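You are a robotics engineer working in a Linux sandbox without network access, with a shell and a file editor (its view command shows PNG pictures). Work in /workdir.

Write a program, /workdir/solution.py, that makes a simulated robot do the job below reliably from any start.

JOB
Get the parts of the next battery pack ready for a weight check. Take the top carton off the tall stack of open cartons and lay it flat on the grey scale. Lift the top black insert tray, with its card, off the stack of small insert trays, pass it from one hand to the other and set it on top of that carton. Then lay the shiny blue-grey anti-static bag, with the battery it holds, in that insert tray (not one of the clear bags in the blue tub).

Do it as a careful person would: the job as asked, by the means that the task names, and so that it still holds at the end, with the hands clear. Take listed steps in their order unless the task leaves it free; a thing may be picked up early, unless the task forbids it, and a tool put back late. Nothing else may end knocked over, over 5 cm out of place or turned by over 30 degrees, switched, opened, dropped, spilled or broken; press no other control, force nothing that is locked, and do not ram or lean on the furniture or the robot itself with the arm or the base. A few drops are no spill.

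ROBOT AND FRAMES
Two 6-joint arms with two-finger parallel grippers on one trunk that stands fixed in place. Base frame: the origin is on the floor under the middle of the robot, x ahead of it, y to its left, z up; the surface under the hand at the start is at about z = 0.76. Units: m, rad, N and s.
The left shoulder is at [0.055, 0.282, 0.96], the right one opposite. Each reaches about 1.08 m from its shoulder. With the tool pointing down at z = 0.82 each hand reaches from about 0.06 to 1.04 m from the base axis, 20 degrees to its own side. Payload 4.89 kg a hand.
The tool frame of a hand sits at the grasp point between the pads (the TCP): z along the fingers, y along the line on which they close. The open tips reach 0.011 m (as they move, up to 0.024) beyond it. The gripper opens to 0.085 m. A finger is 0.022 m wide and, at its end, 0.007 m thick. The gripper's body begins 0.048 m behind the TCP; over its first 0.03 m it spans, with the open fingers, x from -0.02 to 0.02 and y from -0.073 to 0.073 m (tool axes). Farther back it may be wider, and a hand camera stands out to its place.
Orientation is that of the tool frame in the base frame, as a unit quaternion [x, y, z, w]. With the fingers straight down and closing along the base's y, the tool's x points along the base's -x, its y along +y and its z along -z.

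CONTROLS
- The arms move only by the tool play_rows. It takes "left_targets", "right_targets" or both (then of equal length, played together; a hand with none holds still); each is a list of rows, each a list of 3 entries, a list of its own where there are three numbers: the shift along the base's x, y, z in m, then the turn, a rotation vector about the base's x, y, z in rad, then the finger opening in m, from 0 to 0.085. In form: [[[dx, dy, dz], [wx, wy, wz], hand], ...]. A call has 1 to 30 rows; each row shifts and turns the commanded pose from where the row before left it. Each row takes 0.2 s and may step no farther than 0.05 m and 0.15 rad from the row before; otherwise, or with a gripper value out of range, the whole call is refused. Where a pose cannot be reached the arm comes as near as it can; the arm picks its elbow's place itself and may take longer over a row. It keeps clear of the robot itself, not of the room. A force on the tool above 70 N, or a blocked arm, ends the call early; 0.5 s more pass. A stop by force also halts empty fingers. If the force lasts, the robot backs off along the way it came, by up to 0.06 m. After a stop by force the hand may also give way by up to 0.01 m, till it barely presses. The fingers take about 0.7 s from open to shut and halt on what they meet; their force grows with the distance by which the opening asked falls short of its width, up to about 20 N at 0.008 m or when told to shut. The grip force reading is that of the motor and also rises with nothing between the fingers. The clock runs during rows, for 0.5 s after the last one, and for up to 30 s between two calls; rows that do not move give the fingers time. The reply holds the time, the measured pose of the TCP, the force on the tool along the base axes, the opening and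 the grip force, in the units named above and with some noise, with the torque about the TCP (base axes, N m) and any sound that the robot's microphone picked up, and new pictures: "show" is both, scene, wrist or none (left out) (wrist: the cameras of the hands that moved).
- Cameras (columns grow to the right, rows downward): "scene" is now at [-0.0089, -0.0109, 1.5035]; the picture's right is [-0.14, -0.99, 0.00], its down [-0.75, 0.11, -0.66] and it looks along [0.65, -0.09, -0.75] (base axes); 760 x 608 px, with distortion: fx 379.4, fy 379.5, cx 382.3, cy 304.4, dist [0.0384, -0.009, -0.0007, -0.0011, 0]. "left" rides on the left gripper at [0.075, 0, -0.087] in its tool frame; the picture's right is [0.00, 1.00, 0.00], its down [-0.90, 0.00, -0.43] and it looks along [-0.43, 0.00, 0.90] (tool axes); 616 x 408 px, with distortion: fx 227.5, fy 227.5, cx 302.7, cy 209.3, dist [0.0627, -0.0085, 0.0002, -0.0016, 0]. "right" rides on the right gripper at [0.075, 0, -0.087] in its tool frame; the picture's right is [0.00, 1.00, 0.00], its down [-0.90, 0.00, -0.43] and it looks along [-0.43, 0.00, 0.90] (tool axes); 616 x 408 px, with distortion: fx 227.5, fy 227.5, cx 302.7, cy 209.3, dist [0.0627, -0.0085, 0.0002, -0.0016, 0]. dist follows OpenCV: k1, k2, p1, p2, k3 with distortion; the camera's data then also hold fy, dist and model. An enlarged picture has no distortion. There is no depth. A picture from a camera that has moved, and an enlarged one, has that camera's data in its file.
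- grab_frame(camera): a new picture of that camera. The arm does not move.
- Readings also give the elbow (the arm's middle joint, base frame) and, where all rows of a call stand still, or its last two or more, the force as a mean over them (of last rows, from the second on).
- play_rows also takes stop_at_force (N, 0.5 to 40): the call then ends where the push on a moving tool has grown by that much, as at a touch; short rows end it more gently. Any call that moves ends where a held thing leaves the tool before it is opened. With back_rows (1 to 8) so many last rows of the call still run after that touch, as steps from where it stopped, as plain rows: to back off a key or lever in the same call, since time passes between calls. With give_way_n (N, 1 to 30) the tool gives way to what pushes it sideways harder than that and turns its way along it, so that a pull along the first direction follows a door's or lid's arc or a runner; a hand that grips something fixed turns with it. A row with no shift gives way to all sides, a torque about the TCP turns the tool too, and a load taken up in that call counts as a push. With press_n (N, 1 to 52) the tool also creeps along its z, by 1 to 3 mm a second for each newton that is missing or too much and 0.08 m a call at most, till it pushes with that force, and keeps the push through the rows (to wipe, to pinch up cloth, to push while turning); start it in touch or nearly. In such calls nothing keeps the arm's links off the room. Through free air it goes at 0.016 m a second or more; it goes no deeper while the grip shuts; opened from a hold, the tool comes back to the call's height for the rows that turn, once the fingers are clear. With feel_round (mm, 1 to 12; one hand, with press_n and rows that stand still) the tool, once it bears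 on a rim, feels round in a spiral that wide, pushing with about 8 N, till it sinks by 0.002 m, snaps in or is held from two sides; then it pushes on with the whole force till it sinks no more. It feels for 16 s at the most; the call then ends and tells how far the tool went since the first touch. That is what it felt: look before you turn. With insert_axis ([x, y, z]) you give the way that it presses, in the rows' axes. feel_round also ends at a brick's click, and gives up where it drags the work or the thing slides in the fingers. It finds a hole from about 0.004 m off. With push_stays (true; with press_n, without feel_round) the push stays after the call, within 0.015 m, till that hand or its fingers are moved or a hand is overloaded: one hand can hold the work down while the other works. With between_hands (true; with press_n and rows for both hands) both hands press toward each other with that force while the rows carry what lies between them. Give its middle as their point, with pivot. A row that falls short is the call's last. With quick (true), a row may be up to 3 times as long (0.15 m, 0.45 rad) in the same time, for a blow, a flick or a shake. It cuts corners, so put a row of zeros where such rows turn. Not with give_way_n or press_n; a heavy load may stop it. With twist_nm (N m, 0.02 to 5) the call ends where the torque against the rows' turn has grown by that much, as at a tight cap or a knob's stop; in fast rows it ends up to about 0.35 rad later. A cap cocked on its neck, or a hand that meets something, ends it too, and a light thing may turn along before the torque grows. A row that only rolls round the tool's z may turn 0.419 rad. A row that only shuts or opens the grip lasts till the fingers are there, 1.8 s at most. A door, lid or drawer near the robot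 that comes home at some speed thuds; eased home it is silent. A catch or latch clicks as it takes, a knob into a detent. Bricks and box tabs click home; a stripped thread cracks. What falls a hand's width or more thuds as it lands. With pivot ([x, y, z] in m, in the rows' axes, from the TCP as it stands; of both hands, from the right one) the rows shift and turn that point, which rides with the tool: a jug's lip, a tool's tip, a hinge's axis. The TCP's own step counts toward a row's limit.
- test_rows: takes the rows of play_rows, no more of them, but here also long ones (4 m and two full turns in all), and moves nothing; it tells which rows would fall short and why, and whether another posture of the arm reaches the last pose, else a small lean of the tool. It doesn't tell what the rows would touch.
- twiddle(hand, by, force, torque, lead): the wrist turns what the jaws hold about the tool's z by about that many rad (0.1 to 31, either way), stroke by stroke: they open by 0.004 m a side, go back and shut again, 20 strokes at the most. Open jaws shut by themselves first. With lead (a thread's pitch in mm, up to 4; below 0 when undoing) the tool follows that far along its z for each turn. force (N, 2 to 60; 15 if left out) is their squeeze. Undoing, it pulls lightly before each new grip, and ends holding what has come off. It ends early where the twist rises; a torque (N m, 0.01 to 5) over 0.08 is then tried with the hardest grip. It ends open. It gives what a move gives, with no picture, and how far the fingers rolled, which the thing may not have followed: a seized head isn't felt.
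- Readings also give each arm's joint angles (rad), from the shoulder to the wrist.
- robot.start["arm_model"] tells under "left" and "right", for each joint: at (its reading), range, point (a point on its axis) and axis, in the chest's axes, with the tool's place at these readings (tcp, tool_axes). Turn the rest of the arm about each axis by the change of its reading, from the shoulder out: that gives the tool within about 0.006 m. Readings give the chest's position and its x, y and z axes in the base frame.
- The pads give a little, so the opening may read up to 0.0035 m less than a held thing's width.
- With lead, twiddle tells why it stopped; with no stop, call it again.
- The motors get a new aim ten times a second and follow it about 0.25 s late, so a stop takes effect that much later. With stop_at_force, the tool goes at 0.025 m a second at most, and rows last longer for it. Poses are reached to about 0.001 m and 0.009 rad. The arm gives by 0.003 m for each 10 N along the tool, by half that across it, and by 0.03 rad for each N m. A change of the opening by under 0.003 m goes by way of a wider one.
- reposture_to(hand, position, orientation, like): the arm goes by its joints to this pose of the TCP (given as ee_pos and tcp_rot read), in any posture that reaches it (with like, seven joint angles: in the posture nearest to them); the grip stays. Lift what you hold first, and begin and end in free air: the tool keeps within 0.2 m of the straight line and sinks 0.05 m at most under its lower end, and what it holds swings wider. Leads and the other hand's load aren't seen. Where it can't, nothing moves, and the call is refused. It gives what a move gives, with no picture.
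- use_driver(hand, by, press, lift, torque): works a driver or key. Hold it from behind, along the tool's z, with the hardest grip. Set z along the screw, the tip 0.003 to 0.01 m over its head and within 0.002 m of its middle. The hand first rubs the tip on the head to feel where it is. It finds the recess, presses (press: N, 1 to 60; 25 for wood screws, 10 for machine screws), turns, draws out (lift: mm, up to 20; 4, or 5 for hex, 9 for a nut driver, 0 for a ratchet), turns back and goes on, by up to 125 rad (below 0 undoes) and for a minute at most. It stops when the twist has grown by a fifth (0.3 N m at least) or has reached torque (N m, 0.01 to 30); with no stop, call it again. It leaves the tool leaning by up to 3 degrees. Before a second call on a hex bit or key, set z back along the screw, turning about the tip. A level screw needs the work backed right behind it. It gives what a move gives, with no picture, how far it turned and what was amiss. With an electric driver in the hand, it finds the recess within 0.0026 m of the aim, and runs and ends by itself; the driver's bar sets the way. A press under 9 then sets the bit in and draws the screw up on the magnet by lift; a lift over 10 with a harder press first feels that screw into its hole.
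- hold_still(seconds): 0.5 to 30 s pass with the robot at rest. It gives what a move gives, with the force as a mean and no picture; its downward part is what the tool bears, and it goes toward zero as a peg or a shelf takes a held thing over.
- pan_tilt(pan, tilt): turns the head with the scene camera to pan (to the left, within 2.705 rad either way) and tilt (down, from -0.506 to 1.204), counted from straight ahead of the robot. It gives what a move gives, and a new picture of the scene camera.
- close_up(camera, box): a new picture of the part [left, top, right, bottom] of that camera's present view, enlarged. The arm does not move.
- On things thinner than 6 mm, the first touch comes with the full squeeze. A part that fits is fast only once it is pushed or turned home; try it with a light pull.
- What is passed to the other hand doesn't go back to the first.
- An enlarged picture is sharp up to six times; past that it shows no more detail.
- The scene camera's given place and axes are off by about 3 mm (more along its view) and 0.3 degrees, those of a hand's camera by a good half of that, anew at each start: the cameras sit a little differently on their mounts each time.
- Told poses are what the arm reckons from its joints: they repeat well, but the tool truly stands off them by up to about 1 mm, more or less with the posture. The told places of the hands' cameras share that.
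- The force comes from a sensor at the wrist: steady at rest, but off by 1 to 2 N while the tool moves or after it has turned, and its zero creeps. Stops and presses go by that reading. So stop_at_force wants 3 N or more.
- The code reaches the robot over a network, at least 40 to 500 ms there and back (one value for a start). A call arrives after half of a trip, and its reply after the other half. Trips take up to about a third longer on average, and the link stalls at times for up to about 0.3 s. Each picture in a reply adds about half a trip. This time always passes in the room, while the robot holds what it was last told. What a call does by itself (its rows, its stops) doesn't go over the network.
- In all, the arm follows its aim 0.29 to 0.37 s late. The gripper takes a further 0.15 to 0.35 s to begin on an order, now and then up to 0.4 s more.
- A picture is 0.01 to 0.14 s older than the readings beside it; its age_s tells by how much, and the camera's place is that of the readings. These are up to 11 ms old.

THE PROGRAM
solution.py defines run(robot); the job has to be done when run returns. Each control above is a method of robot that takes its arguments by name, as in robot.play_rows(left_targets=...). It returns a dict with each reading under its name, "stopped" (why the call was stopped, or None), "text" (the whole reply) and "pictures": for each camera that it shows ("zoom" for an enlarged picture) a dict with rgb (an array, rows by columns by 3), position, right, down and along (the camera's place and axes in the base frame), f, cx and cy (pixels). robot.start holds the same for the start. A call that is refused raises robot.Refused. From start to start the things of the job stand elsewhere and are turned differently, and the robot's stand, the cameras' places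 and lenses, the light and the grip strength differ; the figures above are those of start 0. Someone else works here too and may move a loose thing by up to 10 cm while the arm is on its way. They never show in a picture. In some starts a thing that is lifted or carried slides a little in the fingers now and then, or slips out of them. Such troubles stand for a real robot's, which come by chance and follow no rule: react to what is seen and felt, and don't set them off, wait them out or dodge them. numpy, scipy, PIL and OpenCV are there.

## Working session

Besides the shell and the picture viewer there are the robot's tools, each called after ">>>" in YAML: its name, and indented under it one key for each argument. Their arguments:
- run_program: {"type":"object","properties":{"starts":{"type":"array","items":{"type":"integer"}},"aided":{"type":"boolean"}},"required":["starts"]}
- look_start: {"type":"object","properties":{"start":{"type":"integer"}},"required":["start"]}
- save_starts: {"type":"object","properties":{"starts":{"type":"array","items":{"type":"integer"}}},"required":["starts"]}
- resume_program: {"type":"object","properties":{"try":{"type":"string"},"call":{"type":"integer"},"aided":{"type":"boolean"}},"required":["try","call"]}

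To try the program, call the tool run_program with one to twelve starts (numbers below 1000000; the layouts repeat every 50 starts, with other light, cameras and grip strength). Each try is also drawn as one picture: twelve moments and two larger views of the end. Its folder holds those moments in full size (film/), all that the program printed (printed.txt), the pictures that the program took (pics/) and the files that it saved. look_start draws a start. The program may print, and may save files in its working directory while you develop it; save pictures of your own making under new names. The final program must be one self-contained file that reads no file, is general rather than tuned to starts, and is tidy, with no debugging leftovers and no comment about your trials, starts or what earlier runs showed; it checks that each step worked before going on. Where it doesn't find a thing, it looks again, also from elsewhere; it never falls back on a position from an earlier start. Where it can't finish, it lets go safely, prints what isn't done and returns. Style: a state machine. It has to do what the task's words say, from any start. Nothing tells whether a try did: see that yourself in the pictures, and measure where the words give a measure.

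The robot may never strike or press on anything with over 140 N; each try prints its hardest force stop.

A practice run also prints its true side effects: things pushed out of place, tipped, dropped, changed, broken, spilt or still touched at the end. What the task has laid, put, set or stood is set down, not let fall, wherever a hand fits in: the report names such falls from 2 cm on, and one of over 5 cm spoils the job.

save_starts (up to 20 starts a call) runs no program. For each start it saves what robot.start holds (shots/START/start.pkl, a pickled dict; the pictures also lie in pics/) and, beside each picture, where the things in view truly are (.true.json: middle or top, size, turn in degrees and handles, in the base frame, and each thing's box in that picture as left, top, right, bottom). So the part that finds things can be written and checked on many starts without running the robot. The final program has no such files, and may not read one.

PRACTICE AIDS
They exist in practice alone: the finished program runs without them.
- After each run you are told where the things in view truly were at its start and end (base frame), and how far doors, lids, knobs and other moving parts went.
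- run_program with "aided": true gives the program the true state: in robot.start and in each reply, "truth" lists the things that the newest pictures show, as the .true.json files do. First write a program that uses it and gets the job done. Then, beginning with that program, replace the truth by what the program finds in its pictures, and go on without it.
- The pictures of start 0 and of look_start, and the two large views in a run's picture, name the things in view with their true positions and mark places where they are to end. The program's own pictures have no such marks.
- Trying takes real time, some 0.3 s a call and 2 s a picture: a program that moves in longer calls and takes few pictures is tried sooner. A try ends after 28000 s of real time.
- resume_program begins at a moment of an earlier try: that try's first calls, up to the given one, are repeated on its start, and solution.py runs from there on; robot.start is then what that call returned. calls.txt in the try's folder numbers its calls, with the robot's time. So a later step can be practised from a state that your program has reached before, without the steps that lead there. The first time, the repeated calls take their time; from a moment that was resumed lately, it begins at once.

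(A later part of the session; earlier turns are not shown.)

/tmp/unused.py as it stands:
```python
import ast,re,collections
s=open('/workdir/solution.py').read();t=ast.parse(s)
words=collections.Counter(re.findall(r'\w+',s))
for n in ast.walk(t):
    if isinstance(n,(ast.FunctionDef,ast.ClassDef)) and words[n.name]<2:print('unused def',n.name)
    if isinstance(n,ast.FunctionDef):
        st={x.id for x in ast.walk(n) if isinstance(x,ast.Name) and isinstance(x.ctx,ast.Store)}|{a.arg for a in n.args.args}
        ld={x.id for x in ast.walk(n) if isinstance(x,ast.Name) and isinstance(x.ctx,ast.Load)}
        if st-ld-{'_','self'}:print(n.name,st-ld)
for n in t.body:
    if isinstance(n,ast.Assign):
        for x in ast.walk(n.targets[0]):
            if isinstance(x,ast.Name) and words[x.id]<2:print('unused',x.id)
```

>>> run_program:
  starts: [108,111,112,113,115,116,117,118,119,121,122,123]

```text
start 108: the program ran to its end; ended at 261 s after 136 calls; force stops 0; side effects: none; picture: runs/052_start108/film.png
truly, at the start (base frame, m): battery carton middle [0.76, 0.302, 0.954], turned -90.0 degrees; check scale middle [0.393, 0.043, 0.769], turned -48.0 degrees; insert tray middle [0.877, -0.107, 0.807], turned -94.0 degrees; front filled anti-static bag middle [0.716, 0.031, 0.764]; insert top [0.877, -0.105, 0.803], turned -94.0 degrees; battery carton middle [0.79, 0.325, 0.934], turned -88.0 degrees; battery carton middle [0.785, 0.309, 0.913], turned -90.0 degrees; battery carton middle [0.788, 0.321, 0.893], turned -97.0 degrees; battery carton middle [0.792, 0.325, 0.872], turned -101.0 degrees; tuck tongue middle [0.884, 0.302, 0.95], turned to 75.4 degrees (shut -20.0, open 90.0); battery carton middle [0.787, 0.33, 0.852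], turned -105.0 degrees; tuck tongue middle [0.914, 0.329, 0.928], turned to 78.8 degrees (shut -20.0, open 90.0); battery carton middle [0.814, 0.337, 0.831], turned -106.0 degrees; dust flap middle [0.89, 0.255, 0.894], turned to 90.6 degrees (shut 0.0, open 150.0); battery carton middle [0.811, 0.339, 0.811], turned -105.0 degrees; tuck tongue middle [0.911, 0.306, 0.888], turned to 72.5 degrees (shut -20.0, open 90.0)
truly, at the end (base frame, m): battery carton middle [0.407, 0.041, 0.788], turned -106.0 degrees; check scale middle [0.393, 0.043, 0.769], turned -48.0 degrees; insert tray middle [0.407, 0.04, 0.805], turned -16.0 degrees; front filled anti-static bag middle [0.401, 0.039, 0.809]; insert top [0.405, 0.041, 0.801], turned -16.0 degrees
truly, parts that move: tuck tongue turns from -20 (shut) to 90 (open) degrees: 75.4 at the start, 75.4 to 75.4 on the way, 75.4 at the end; tuck tongue turns from -20 (shut) to 90 (open) degrees: 78.8 at the start, 78.8 to 78.8 on the way, 78.8 at the end; dust flap turns from 0 (shut) to 150 (open) degrees: 90.6 at the start, 89.3 to 90.6 on the way, 89.3 at the end; tuck tongue turns from -20 (shut) to 90 (open) degrees: 72.5 at the start, 72.5 to 72.5 on the way, 72.5 at the end; check scale tare button slides from 0 (shut) to 2 (open) mm: -0 at the start, -0 to -0 on the way, -0 at the end; dust flap turns from 0 (shut) to 150 (open) degrees: 89.3 at the start, 89.3 to 89.3 on the way, 89.3 at the end; carton lid turns from 0 (shut) to 175 (open) degrees: 81.9 at the start, 81.9 to 82.5 on the way, 82.5 at the end; dust flap turns from 0 (shut) to 150 (open) degrees: 77.2 at the start, 77.2 to 77.2 on the way, 77.2 at the end
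Setback in take_tray: the tray has slipped out of the fingers
The job is done.

start 111: the program ran to its end; ended at 228 s after 123 calls; force stops 0; side effects: none; picture: runs/052_start111/film.png
truly, at the start (base frame, m): battery carton middle [0.76, 0.252, 0.954], turned -90.0 degrees; check scale middle [0.399, -0.069, 0.769], turned -136.0 degrees; insert tray middle [0.877, -0.157, 0.807], turned -94.0 degrees; front filled anti-static bag middle [0.716, -0.019, 0.764]; insert top [0.877, -0.155, 0.803], turned -94.0 degrees; battery carton middle [0.79, 0.275, 0.934], turned -88.0 degrees; battery carton middle [0.785, 0.259, 0.913], turned -90.0 degrees; battery carton middle [0.788, 0.27, 0.893], turned -97.0 degrees; battery carton middle [0.792, 0.274, 0.872], turned -101.0 degrees; battery carton middle [0.787, 0.28, 0.852], turned -105.0 degrees; tuck tongue middle [0.884, 0.252, 0.95], turned to 75.4 degrees (shut -20.0, open 90.0); battery carton middle [0.814, 0.287, 0.831], turned -106.0 degrees; tuck tongue middle [0.914, 0.279, 0.928], turned to 78.8 degrees (shut -20.0, open 90.0); battery carton middle [0.811, 0.289, 0.811], turned -105.0 degrees; battery carton middle [0.8, 0.284, 0.791], turned -104.0 degrees; dust flap middle [0.89, 0.205, 0.894], turned to 90.6 degrees (shut 0.0, open 150.0)
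truly, at the end (base frame, m): battery carton middle [0.405, -0.054, 0.788], turned -142.0 degrees; check scale middle [0.399, -0.069, 0.769], turned -136.0 degrees; insert tray middle [0.407, -0.057, 0.805], turned -51.0 degrees; front filled anti-static bag middle [0.404, -0.052, 0.807]; insert top [0.405, -0.055, 0.801], turned -51.0 degrees
truly, parts that move: tuck tongue turns from -20 (shut) to 90 (open) degrees: 75.4 at the start, 75.4 to 75.4 on the way, 75.4 at the end; tuck tongue turns from -20 (shut) to 90 (open) degrees: 78.8 at the start, 78.8 to 78.8 on the way, 78.8 at the end; dust flap turns from 0 (shut) to 150 (open) degrees: 90.6 at the start, 89.3 to 90.6 on the way, 89.3 at the end; dust flap turns from 0 (shut) to 150 (open) degrees: 89.3 at the start, 89.3 to 89.3 on the way, 89.3 at the end; carton lid turns from 0 (shut) to 175 (open) degrees: 81.9 at the start, 81.9 to 81.9 on the way, 81.9 at the end; tuck tongue turns from -20 (shut) to 90 (open) degrees: 75.4 at the start, 75.4 to 75.4 on the way, 75.4 at the end; dust flap turns from 0 (shut) to 150 (open) degrees: 77 at the start, 77 to 77 on the way, 77 at the end; carton lid turns from 0 (shut) to 175 (open) degrees: 80.4 at the start, 80.4 to 80.4 on the way, 80.4 at the end
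The job is done.

start 112: the program ran to its end; ended at 232 s after 120 calls; force stops 0; side effects: none; picture: runs/052_start112/film.png
truly, at the start (base frame, m): battery carton middle [0.76, 0.302, 0.954], turned -90.0 degrees; check scale middle [0.328, -0.307, 0.769], turned -39.0 degrees; insert tray middle [0.877, -0.107, 0.807], turned -94.0 degrees; front filled anti-static bag middle [0.716, 0.031, 0.764]; insert top [0.877, -0.105, 0.803], turned -94.0 degrees; battery carton middle [0.79, 0.325, 0.934], turned -88.0 degrees; battery carton middle [0.785, 0.309, 0.913], turned -90.0 degrees; battery carton middle [0.788, 0.321, 0.893], turned -97.0 degrees; battery carton middle [0.792, 0.325, 0.872], turned -101.0 degrees; battery carton middle [0.787, 0.33, 0.852], turned -105.0 degrees; adhesive strip middle [0.741, -0.142, 0.762], its own corners [[0.714, -0.126, 0.762], [0.712, -0.156, 0.762], [0.768, -0.158, 0.762], [0.77, -0.128, 0.762]], 100% lying open; insert tray middle [0.753, -0.114, 0.767], turned -97.0 degrees; warranty card middle [0.757, -0.108, 0.763], its own corners [[0.783, -0.067, 0.763], [0.72, -0.076, 0.763], [0.73, -0.148, 0.763], [0.793, -0.139, 0.763]], 100% lying open; tuck tongue middle [0.884, 0.302, 0.95], turned to 75.4 degrees (shut -20.0, open 90.0); battery carton middle [0.814, 0.337, 0.831], turned -106.0 degrees; battery carton middle [0.811, 0.339, 0.811], turned -105.0 degrees
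truly, at the end (base frame, m): battery carton middle [0.331, -0.31, 0.788], turned -109.0 degrees; check scale middle [0.328, -0.307, 0.769], turned -39.0 degrees; insert tray middle [0.33, -0.311, 0.805], turned 160.0 degrees; front filled anti-static bag middle [0.329, -0.307, 0.807]; insert top [0.332, -0.311, 0.801], turned 160.0 degrees
truly, parts that move: tuck tongue turns from -20 (shut) to 90 (open) degrees: 75.4 at the start, 75.4 to 75.4 on the way, 75.4 at the end; dust flap turns from 0 (shut) to 150 (open) degrees: 89.3 at the start, 89.3 to 89.3 on the way, 89.3 at the end; carton lid turns from 0 (shut) to 175 (open) degrees: 81.9 at the start, 81.9 to 82.4 on the way, 82.4 at the end; dust flap turns from 0 (shut) to 150 (open) degrees: 77.2 at the start, 77.2 to 77.2 on the way, 77.2 at the end; dust flap turns from 0 (shut) to 150 (open) degrees: 77 at the start, 77 to 77 on the way, 77 at the end; dust flap turns from 0 (shut) to 150 (open) degrees: 89.3 at the start, 89.3 to 89.3 on the way, 89.3 at the end; dust flap turns from 0 (shut) to 150 (open) degrees: 89.3 at the start, 89.3 to 89.3 on the way, 89.3 at the end; dust flap turns from 0 (shut) to 150 (open) degrees: 77.2 at the start, 77.2 to 77.2 on the way, 77.2 at the end
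The job is done.

start 113: the program ran to its end; ended at 265 s after 121 calls; force stops 0; side effects: none; picture: runs/052_start113/film.png
truly, at the start (base frame, m): battery carton middle [0.76, 0.302, 0.954], turned -90.0 degrees; check scale middle [0.58, -0.235, 0.769], turned 177.0 degrees; insert tray middle [0.877, -0.107, 0.807], turned -94.0 degrees; front filled anti-static bag middle [0.716, 0.031, 0.764]; insert top [0.877, -0.105, 0.803], turned -94.0 degrees; battery carton middle [0.79, 0.325, 0.934], turned -88.0 degrees; battery carton middle [0.785, 0.309, 0.913], turned -90.0 degrees; battery carton middle [0.788, 0.321, 0.893], turned -97.0 degrees; battery carton middle [0.792, 0.325, 0.872], turned -101.0 degrees; battery carton middle [0.787, 0.33, 0.852], turned -105.0 degrees; tuck tongue middle [0.884, 0.302, 0.95], turned to 75.4 degrees (shut -20.0, open 90.0); check scale tare button middle [0.532, -0.17, 0.779], slid to -0.0 (shut 0.0, open 0.002); battery carton middle [0.814, 0.337, 0.831], turned -106.0 degrees; tuck tongue middle [0.914, 0.329, 0.928], turned to 78.8 degrees (shut -20.0, open 90.0); battery carton middle [0.811, 0.339, 0.811], turned -105.0 degrees; battery carton middle [0.8, 0.334, 0.791], turned -104.0 degrees
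truly, at the end (base frame, m): battery carton middle [0.576, -0.256, 0.788], turned -98.0 degrees; check scale middle [0.58, -0.235, 0.769], turned 176.0 degrees; insert tray middle [0.58, -0.257, 0.805], turned -8.0 degrees; front filled anti-static bag middle [0.577, -0.258, 0.807]; insert top [0.578, -0.256, 0.801], turned -8.0 degrees
truly, parts that move: tuck tongue turns from -20 (shut) to 90 (open) degrees: 75.4 at the start, 75.4 to 75.4 on the way, 75.4 at the end; check scale tare button slides from 0 (shut) to 2 (open) mm: -0 at the start, -0 to -0 on the way, -0 at the end; tuck tongue turns from -20 (shut) to 90 (open) degrees: 78.8 at the start, 78.8 to 78.8 on the way, 78.8 at the end; dust flap turns from 0 (shut) to 150 (open) degrees: 89.3 at the start, 89.3 to 89.3 on the way, 89.3 at the end; carton lid turns from 0 (shut) to 175 (open) degrees: 81.9 at the start, 81.9 to 82.1 on the way, 82.1 at the end; dust flap turns from 0 (shut) to 150 (open) degrees: 77.2 at the start, 77.2 to 77.2 on the way, 77.2 at the end; tuck tongue turns from -20 (shut) to 90 (open) degrees: 75.4 at the start, 75.4 to 75.4 on the way, 75.4 at the end; dust flap turns from 0 (shut) to 150 (open) degrees: 77 at the start, 77 to 77 on the way, 77 at the end
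The job is done.

start 115: the program ran to its end; ended at 234 s after 120 calls; force stops 0; side effects: none; picture: runs/052_start115/film.png
truly, at the start (base frame, m): battery carton middle [0.76, 0.252, 0.954], turned -90.0 degrees; check scale middle [0.399, -0.086, 0.769], turned -170.0 degrees; insert tray middle [0.877, -0.157, 0.807], turned -94.0 degrees; front filled anti-static bag middle [0.716, -0.019, 0.764]; insert top [0.877, -0.155, 0.803], turned -94.0 degrees; battery carton middle [0.79, 0.275, 0.934], turned -88.0 degrees; battery carton middle [0.785, 0.259, 0.913], turned -90.0 degrees; battery carton middle [0.788, 0.271, 0.893], turned -97.0 degrees; battery carton middle [0.792, 0.275, 0.872], turned -101.0 degrees; battery carton middle [0.787, 0.28, 0.852], turned -105.0 degrees; tuck tongue middle [0.884, 0.252, 0.95], turned to 75.4 degrees (shut -20.0, open 90.0); check scale tare button middle [0.337, -0.034, 0.779], slid to -0.0 (shut 0.0, open 0.002); adhesive strip middle [0.741, -0.192, 0.762], its own corners [[0.714, -0.176, 0.762], [0.712, -0.206, 0.762], [0.768, -0.208, 0.762], [0.77, -0.178, 0.762]], 100% lying open; insert tray middle [0.753, -0.164, 0.767], turned -97.0 degrees; battery carton middle [0.814, 0.287, 0.831], turned -106.0 degrees; warranty card middle [0.757, -0.158, 0.763], its own corners [[0.783, -0.117, 0.763], [0.72, -0.126, 0.763], [0.73, -0.198, 0.763], [0.793, -0.189, 0.763]], 100% lying open
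truly, at the end (base frame, m): battery carton middle [0.403, -0.087, 0.788], turned -62.0 degrees; check scale middle [0.399, -0.086, 0.769], turned -170.0 degrees; insert tray middle [0.402, -0.09, 0.805], turned -153.0 degrees; front filled anti-static bag middle [0.402, -0.092, 0.808]; insert top [0.403, -0.089, 0.801], turned -153.0 degrees
truly, parts that move: tuck tongue turns from -20 (shut) to 90 (open) degrees: 75.4 at the start, 75.4 to 75.4 on the way, 75.4 at the end; check scale tare button slides from 0 (shut) to 2 (open) mm: -0 at the start, -0 to -0 on the way, -0 at the end; dust flap turns from 0 (shut) to 150 (open) degrees: 89.3 at the start, 89.3 to 89.3 on the way, 89.3 at the end; carton lid turns from 0 (shut) to 175 (open) degrees: 81.9 at the start, 81.9 to 81.9 on the way, 81.9 at the end; dust flap turns from 0 (shut) to 150 (open) degrees: 77 at the start, 77 to 77 on the way, 77 at the end; carton lid turns from 0 (shut) to 175 (open) degrees: 80.4 at the start, 80.4 to 80.4 on the way, 80.4 at the end; carton lid turns from 0 (shut) to 175 (open) degrees: 81.9 at the start, 81.9 to 82.5 on the way, 82.5 at the end; dust flap turns from 0 (shut) to 150 (open) degrees: 89.3 at the start, 77.3 to 89.3 on the way, 77.3 at the end
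The job is done.

start 116: the program ran to its end; ended at 237 s after 124 calls; force stops 0; side effects: none; picture: runs/052_start116/film.png
truly, at the start (base frame, m): battery carton middle [0.76, 0.252, 0.954], turned -90.0 degrees; check scale middle [0.493, -0.317, 0.769], turned 1.0 degrees; insert tray middle [0.877, -0.157, 0.807], turned -94.0 degrees; front filled anti-static bag middle [0.716, -0.019, 0.764]; insert top [0.877, -0.155, 0.803], turned -94.0 degrees; battery carton middle [0.79, 0.275, 0.934], turned -88.0 degrees; battery carton middle [0.785, 0.259, 0.913], turned -90.0 degrees; battery carton middle [0.788, 0.27, 0.893], turned -97.0 degrees; battery carton middle [0.792, 0.274, 0.872], turned -101.0 degrees; battery carton middle [0.787, 0.28, 0.852], turned -105.0 degrees; dust flap middle [0.869, 0.306, 0.955], turned to 89.3 degrees (shut 0.0, open 150.0); tuck tongue middle [0.884, 0.252, 0.95], turned to 75.4 degrees (shut -20.0, open 90.0); check scale tare button middle [0.545, -0.379, 0.779], slid to -0.0 (shut 0.0, open 0.002); battery carton middle [0.814, 0.287, 0.831], turned -106.0 degrees; adhesive strip middle [0.741, -0.192, 0.762], its own corners [[0.714, -0.176, 0.762], [0.712, -0.206, 0.762], [0.768, -0.208, 0.762], [0.769, -0.178, 0.762]], 100% lying open; insert tray middle [0.753, -0.165, 0.767], turned -98.0 degrees
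truly, at the end (base frame, m): battery carton middle [0.491, -0.316, 0.788], turned -74.0 degrees; check scale middle [0.493, -0.317, 0.769], turned 1.0 degrees; insert tray middle [0.489, -0.317, 0.805], turned -164.0 degrees; front filled anti-static bag middle [0.488, -0.319, 0.806]; insert top [0.491, -0.316, 0.801], turned -164.0 degrees
truly, parts that move: dust flap turns from 0 (shut) to 150 (open) degrees: 89.3 at the start, 89.3 to 89.3 on the way, 89.3 at the end; tuck tongue turns from -20 (shut) to 90 (open) degrees: 75.4 at the start, 75.4 to 75.4 on the way, 75.4 at the end; check scale tare button slides from 0 (shut) to 2 (open) mm: -0 at the start, -0 to -0 on the way, -0 at the end; dust flap turns from 0 (shut) to 150 (open) degrees: 89.3 at the start, 89.3 to 89.3 on the way, 89.3 at the end; carton lid turns from 0 (shut) to 175 (open) degrees: 81.9 at the start, 81.9 to 81.9 on the way, 81.9 at the end; dust flap turns from 0 (shut) to 150 (open) degrees: 77 at the start, 77 to 77 on the way, 77 at the end; carton lid turns from 0 (shut) to 175 (open) degrees: 80.4 at the start, 80.4 to 80.4 on the way, 80.4 at the end; carton lid turns from 0 (shut) to 175 (open) degrees: 81.9 at the start, 81.9 to 82.3 on the way, 82.3 at the end
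The job is done.

start 117: the program ran to its end; ended at 229 s after 118 calls; force stops 0; side effects: none; picture: runs/052_start117/film.png
truly, at the start (base frame, m): battery carton middle [0.76, 0.252, 0.954], turned -90.0 degrees; check scale middle [0.366, -0.178, 0.769], turned 103.0 degrees; insert tray middle [0.877, -0.157, 0.807], turned -94.0 degrees; front filled anti-static bag middle [0.716, -0.019, 0.764]; insert top [0.877, -0.155, 0.803], turned -94.0 degrees; battery carton middle [0.79, 0.275, 0.934], turned -88.0 degrees; battery carton middle [0.785, 0.259, 0.913], turned -90.0 degrees; battery carton middle [0.788, 0.27, 0.893], turned -97.0 degrees; battery carton middle [0.792, 0.274, 0.872], turned -101.0 degrees; battery carton middle [0.787, 0.28, 0.852], turned -105.0 degrees; tuck tongue middle [0.884, 0.252, 0.95], turned to 75.4 degrees (shut -20.0, open 90.0); battery carton middle [0.814, 0.287, 0.831], turned -106.0 degrees; tuck tongue middle [0.914, 0.279, 0.928], turned to 78.8 degrees (shut -20.0, open 90.0); battery carton middle [0.811, 0.289, 0.811], turned -105.0 degrees; dust flap middle [0.89, 0.205, 0.894], turned to 90.6 degrees (shut 0.0, open 150.0); battery carton middle [0.8, 0.284, 0.791], turned -104.0 degrees
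truly, at the end (base frame, m): battery carton middle [0.369, -0.183, 0.788], turned -114.0 degrees; check scale middle [0.366, -0.178, 0.769], turned 103.0 degrees; insert tray middle [0.37, -0.182, 0.805], turned -25.0 degrees; front filled anti-static bag middle [0.364, -0.182, 0.807]; insert top [0.369, -0.182, 0.801], turned -25.0 degrees
truly, parts that move: tuck tongue turns from -20 (shut) to 90 (open) degrees: 75.4 at the start, 75.4 to 75.4 on the way, 75.4 at the end; tuck tongue turns from -20 (shut) to 90 (open) degrees: 78.8 at the start, 78.8 to 78.8 on the way, 78.8 at the end; dust flap turns from 0 (shut) to 150 (open) degrees: 90.6 at the start, 89.3 to 90.6 on the way, 89.3 at the end; check scale tare button slides from 0 (shut) to 2 (open) mm: -0 at the start, -0 to -0 on the way, -0 at the end; dust flap turns from 0 (shut) to 150 (open) degrees: 89.3 at the start, 89.3 to 89.3 on the way, 89.3 at the end; carton lid turns from 0 (shut) to 175 (open) degrees: 81.9 at the start, 81.9 to 81.9 on the way, 81.9 at the end; tuck tongue turns from -20 (shut) to 90 (open) degrees: 75.4 at the start, 75.4 to 75.4 on the way, 75.4 at the end; dust flap turns from 0 (shut) to 150 (open) degrees: 77 at the start, 77 to 77 on the way, 77 at the end
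The job is done.

start 118: the program ran to its end; ended at 253 s after 117 calls; force stops 0; side effects: none; picture: runs/052_start118/film.png
truly, at the start (base frame, m): battery carton middle [0.76, 0.252, 0.954], turned -90.0 degrees; check scale middle [0.359, -0.425, 0.769], turned 76.0 degrees; insert tray middle [0.877, -0.157, 0.807], turned -94.0 degrees; front filled anti-static bag middle [0.716, -0.019, 0.764]; insert top [0.877, -0.155, 0.803], turned -94.0 degrees; check scale tare button middle [0.432, -0.39, 0.779], slid to -0.0 (shut 0.0, open 0.002); phone battery middle [0.762, -0.439, 0.821], turned 142.0 degrees; adhesive strip middle [0.741, -0.192, 0.762], its own corners [[0.714, -0.176, 0.762], [0.712, -0.206, 0.762], [0.768, -0.208, 0.762], [0.769, -0.178, 0.762]], 100% lying open; phone battery middle [0.79, -0.42, 0.825], turned -134.0 degrees; short battery middle [0.799, -0.404, 0.821], turned -126.0 degrees; phone battery middle [0.763, -0.441, 0.812], turned 146.0 degrees; phone battery middle [0.76, -0.443, 0.807], turned 150.0 degrees; insert tray middle [0.753, -0.165, 0.767], turned -98.0 degrees; short battery middle [0.795, -0.403, 0.807], turned -120.0 degrees; short battery middle [0.803, -0.406, 0.812], turned -125.0 degrees; warranty card middle [0.756, -0.158, 0.763], its own corners [[0.783, -0.118, 0.763], [0.72, -0.126, 0.763], [0.73, -0.198, 0.763], [0.793, -0.189, 0.763]], 100% lying open
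truly, at the end (base frame, m): battery carton middle [0.36, -0.431, 0.788], turned -142.0 degrees; check scale middle [0.359, -0.425, 0.769], turned 76.0 degrees; insert tray middle [0.36, -0.435, 0.805], turned -53.0 degrees; front filled anti-static bag middle [0.356, -0.433, 0.807]; insert top [0.358, -0.433, 0.801], turned -53.0 degrees
truly, parts that move: check scale tare button slides from 0 (shut) to 2 (open) mm: -0 at the start, -0 to -0 on the way, -0 at the end; dust flap turns from 0 (shut) to 150 (open) degrees: 89.3 at the start, 89.3 to 89.3 on the way, 89.3 at the end; carton lid turns from 0 (shut) to 175 (open) degrees: 81.9 at the start, 81.9 to 82.4 on the way, 82.4 at the end; dust flap turns from 0 (shut) to 150 (open) degrees: 77.2 at the start, 77.2 to 77.2 on the way, 77.2 at the end; tuck tongue turns from -20 (shut) to 90 (open) degrees: 75.4 at the start, 75.4 to 75.4 on the way, 75.4 at the end; dust flap turns from 0 (shut) to 150 (open) degrees: 77 at the start, 77 to 77 on the way, 77 at the end; dust flap turns from 0 (shut) to 150 (open) degrees: 89.3 at the start, 89.3 to 89.3 on the way, 89.3 at the end; dust flap turns from 0 (shut) to 150 (open) degrees: 89.3 at the start, 89.3 to 89.3 on the way, 89.3 at the end
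The job is done.

start 119: the program ran to its end; ended at 267 s after 132 calls; force stops 0; side effects: none; picture: runs/052_start119/film.png
truly, at the start (base frame, m): battery carton middle [0.76, 0.252, 0.954], turned -90.0 degrees; check scale middle [0.446, -0.144, 0.769], turned -167.0 degrees; insert tray middle [0.877, -0.157, 0.807], turned -94.0 degrees; front filled anti-static bag middle [0.716, -0.019, 0.764]; insert top [0.877, -0.155, 0.803], turned -94.0 degrees; battery carton middle [0.79, 0.275, 0.934], turned -88.0 degrees; battery carton middle [0.785, 0.259, 0.913], turned -90.0 degrees; battery carton middle [0.788, 0.27, 0.893], turned -97.0 degrees; battery carton middle [0.792, 0.274, 0.872], turned -101.0 degrees; battery carton middle [0.787, 0.28, 0.852], turned -105.0 degrees; tuck tongue middle [0.884, 0.252, 0.95], turned to 75.4 degrees (shut -20.0, open 90.0); battery carton middle [0.814, 0.287, 0.831], turned -106.0 degrees; check scale tare button middle [0.382, -0.095, 0.779], slid to -0.0 (shut 0.0, open 0.002); tuck tongue middle [0.914, 0.279, 0.928], turned to 78.8 degrees (shut -20.0, open 90.0); battery carton middle [0.811, 0.289, 0.811], turned -105.0 degrees
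truly, at the end (base frame, m): battery carton middle [0.45, -0.144, 0.788], turned -58.0 degrees; check scale middle [0.446, -0.144, 0.769], turned -167.0 degrees; insert tray middle [0.446, -0.146, 0.805], turned -148.0 degrees; front filled anti-static bag middle [0.444, -0.146, 0.807]; insert top [0.448, -0.145, 0.801], turned -148.0 degrees
truly, parts that move: tuck tongue turns from -20 (shut) to 90 (open) degrees: 75.4 at the start, 75.4 to 75.4 on the way, 75.4 at the end; check scale tare button slides from 0 (shut) to 2 (open) mm: -0 at the start, -0 to -0 on the way, -0 at the end; tuck tongue turns from -20 (shut) to 90 (open) degrees: 78.8 at the start, 78.8 to 78.8 on the way, 78.8 at the end; dust flap turns from 0 (shut) to 150 (open) degrees: 89.3 at the start, 89.3 to 89.3 on the way, 89.3 at the end; carton lid turns from 0 (shut) to 175 (open) degrees: 81.9 at the start, 81.9 to 81.9 on the way, 81.9 at the end; tuck tongue turns from -20 (shut) to 90 (open) degrees: 75.4 at the start, 75.4 to 75.4 on the way, 75.4 at the end; dust flap turns from 0 (shut) to 150 (open) degrees: 77 at the start, 77 to 77 on the way, 77 at the end; carton lid turns from 0 (shut) to 175 (open) degrees: 80.4 at the start, 80.4 to 80.4 on the way, 80.4 at the end
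Setback in take_tray: the tray has slipped out of the fingers
The job is done.

start 121: the program ran to its end; ended at 268 s after 121 calls; force stops 0; side effects: none; picture: runs/052_start121/film.png
truly, at the start (base frame, m): battery carton middle [0.76, 0.202, 0.954], turned -90.0 degrees; check scale middle [0.383, -0.404, 0.769], turned 105.0 degrees; insert tray middle [0.877, -0.207, 0.807], turned -94.0 degrees; front filled anti-static bag middle [0.716, -0.069, 0.764]; insert top [0.877, -0.205, 0.803], turned -94.0 degrees; check scale tare button middle [0.429, -0.338, 0.779], slid to -0.0 (shut 0.0, open 0.002); adhesive strip middle [0.741, -0.242, 0.762], its own corners [[0.713, -0.226, 0.762], [0.712, -0.256, 0.762], [0.768, -0.258, 0.762], [0.769, -0.228, 0.762]], 100% lying open; insert tray middle [0.753, -0.215, 0.767], turned -98.0 degrees; warranty card middle [0.756, -0.208, 0.763], its own corners [[0.783, -0.168, 0.763], [0.72, -0.176, 0.763], [0.73, -0.248, 0.763], [0.793, -0.239, 0.763]], 100% lying open; battery carton middle [0.79, 0.225, 0.934], turned -88.0 degrees; battery carton middle [0.785, 0.209, 0.913], turned -90.0 degrees; short battery middle [0.798, -0.454, 0.821], turned -126.0 degrees; phone battery middle [0.79, -0.47, 0.825], turned -134.0 degrees; phone battery middle [0.762, -0.489, 0.821], turned 142.0 degrees
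truly, at the end (base frame, m): battery carton middle [0.383, -0.408, 0.788], turned -114.0 degrees; check scale middle [0.383, -0.404, 0.769], turned 105.0 degrees; insert tray middle [0.386, -0.409, 0.805], turned -25.0 degrees; front filled anti-static bag middle [0.382, -0.397, 0.809]; insert top [0.384, -0.408, 0.801], turned -25.0 degrees
truly, parts that move: check scale tare button slides from 0 (shut) to 2 (open) mm: -0 at the start, -0 to -0 on the way, -0 at the end; dust flap turns from 0 (shut) to 150 (open) degrees: 89.3 at the start, 89.3 to 89.3 on the way, 89.3 at the end; carton lid turns from 0 (shut) to 175 (open) degrees: 81.9 at the start, 81.9 to 81.9 on the way, 81.9 at the end; tuck tongue turns from -20 (shut) to 90 (open) degrees: 75.4 at the start, 75.4 to 75.4 on the way, 75.4 at the end; dust flap turns from 0 (shut) to 150 (open) degrees: 77 at the start, 77 to 77 on the way, 77 at the end; carton lid turns from 0 (shut) to 175 (open) degrees: 80.4 at the start, 80.4 to 80.4 on the way, 80.4 at the end; carton lid turns from 0 (shut) to 175 (open) degrees: 81.9 at the start, 81.9 to 82.1 on the way, 82.1 at the end; dust flap turns from 0 (shut) to 150 (open) degrees: 89.3 at the start, 89.3 to 89.3 on the way, 89.3 at the end
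The job is done.

start 122: the program ran to its end; ended at 241 s after 118 calls; force stops 0; side effects: none; picture: runs/052_start122/film.png
truly, at the start (base frame, m): battery carton middle [0.81, 0.302, 0.954], turned -90.0 degrees; check scale middle [0.401, -0.025, 0.769], turned -7.0 degrees; insert tray middle [0.927, -0.107, 0.807], turned -94.0 degrees; front filled anti-static bag middle [0.766, 0.031, 0.764]; insert top [0.927, -0.105, 0.803], turned -94.0 degrees; check scale tare button middle [0.445, -0.093, 0.779], slid to -0.0 (shut 0.0, open 0.002); battery carton middle [0.84, 0.325, 0.934], turned -88.0 degrees; battery carton middle [0.835, 0.309, 0.913], turned -90.0 degrees; battery carton middle [0.838, 0.321, 0.893], turned -97.0 degrees
truly, at the end (base frame, m): battery carton middle [0.404, -0.02, 0.788], turned -90.0 degrees; check scale middle [0.401, -0.025, 0.769], turned -7.0 degrees; insert tray middle [0.401, -0.02, 0.805], turned 180.0 degrees; front filled anti-static bag middle [0.4, -0.016, 0.809]; insert top [0.403, -0.021, 0.801], turned 180.0 degrees
truly, parts that move: check scale tare button slides from 0 (shut) to 2 (open) mm: -0 at the start, -0 to -0 on the way, -0 at the end; dust flap turns from 0 (shut) to 150 (open) degrees: 89.3 at the start, 89.3 to 89.3 on the way, 89.3 at the end; carton lid turns from 0 (shut) to 175 (open) degrees: 81.9 at the start, 81.9 to 82.2 on the way, 82.2 at the end; dust flap turns from 0 (shut) to 150 (open) degrees: 77.2 at the start, 77.2 to 77.2 on the way, 77.2 at the end; tuck tongue turns from -20 (shut) to 90 (open) degrees: 75.4 at the start, 75.4 to 75.4 on the way, 75.4 at the end; dust flap turns from 0 (shut) to 150 (open) degrees: 77 at the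 start, 77 to 77 on the way, 77 at the end; dust flap turns from 0 (shut) to 150 (open) degrees: 89.3 at the start, 89.3 to 89.3 on the way, 89.3 at the end; dust flap turns from 0 (shut) to 150 (open) degrees: 89.3 at the start, 89.3 to 89.3 on the way, 89.3 at the end
The job is done.

start 123: the program ran to its end; ended at 223 s after 118 calls; force stops 0; side effects: none; picture: runs/052_start123/film.png
truly, at the start (base frame, m): battery carton middle [0.76, 0.302, 0.954], turned -90.0 degrees; check scale middle [0.577, -0.25, 0.769], turned -167.0 degrees; insert tray middle [0.877, -0.107, 0.807], turned -94.0 degrees; front filled anti-static bag middle [0.716, 0.031, 0.764]; insert top [0.877, -0.105, 0.803], turned -94.0 degrees; battery carton middle [0.79, 0.325, 0.934], turned -88.0 degrees; battery carton middle [0.785, 0.309, 0.913], turned -90.0 degrees; battery carton middle [0.788, 0.32, 0.893], turned -97.0 degrees; battery carton middle [0.792, 0.324, 0.872], turned -101.0 degrees; battery carton middle [0.788, 0.33, 0.852], turned -105.0 degrees; tuck tongue middle [0.884, 0.302, 0.95], turned to 75.4 degrees (shut -20.0, open 90.0); check scale tare button middle [0.512, -0.201, 0.779], slid to -0.0 (shut 0.0, open 0.002); battery carton middle [0.814, 0.337, 0.831], turned -106.0 degrees; tuck tongue middle [0.914, 0.329, 0.928], turned to 78.8 degrees (shut -20.0, open 90.0); dust flap middle [0.889, 0.253, 0.873], turned to 79.5 degrees (shut 0.0, open 150.0); battery carton middle [0.811, 0.339, 0.811], turned -105.0 degrees
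truly, at the end (base frame, m): battery carton middle [0.574, -0.278, 0.788], turned -87.0 degrees; check scale middle [0.577, -0.25, 0.769], turned -167.0 degrees; insert tray middle [0.567, -0.28, 0.805], turned -177.0 degrees; front filled anti-static bag middle [0.569, -0.278, 0.807]; insert top [0.569, -0.28, 0.801], turned -177.0 degrees
truly, parts that move: tuck tongue turns from -20 (shut) to 90 (open) degrees: 75.4 at the start, 75.4 to 75.4 on the way, 75.4 at the end; check scale tare button slides from 0 (shut) to 2 (open) mm: -0 at the start, -0 to -0 on the way, -0 at the end; tuck tongue turns from -20 (shut) to 90 (open) degrees: 78.8 at the start, 78.8 to 78.8 on the way, 78.8 at the end; dust flap turns from 0 (shut) to 150 (open) degrees: 79.5 at the start, 79.5 to 89.3 on the way, 89.3 at the end; dust flap turns from 0 (shut) to 150 (open) degrees: 89.3 at the start, 89.3 to 89.3 on the way, 89.3 at the end; carton lid turns from 0 (shut) to 175 (open) degrees: 81.9 at the start, 81.9 to 82.1 on the way, 82.1 at the end; dust flap turns from 0 (shut) to 150 (open) degrees: 77.2 at the start, 77.2 to 77.2 on the way, 77.2 at the end; tuck tongue turns from -20 (shut) to 90 (open) degrees: 75.4 at the start, 75.4 to 75.4 on the way, 75.4 at the end
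The job is done.
```

```bash
cd /workdir && cat mk.sh && ./mk.sh && wc -l solution.py && grep -nE 'pickle|open\(|log\(|truth|\.save|imwrite' solution.py; awk 'length>120' solution.py; python3 /tmp/unused.py; ls runs | tail -5
```

```text
#!/bin/sh
cd /workdir/src && cat a_head.py b_arm.py c_eye.py d_plan.py e_job.py "$@" > ../solution.py && cd .. && python3 -c "import solution" && wc -l solution.py
1477 solution.py
1477 solution.py
unused def __mul__
052_start118
052_start119
052_start121
052_start122
052_start123
```

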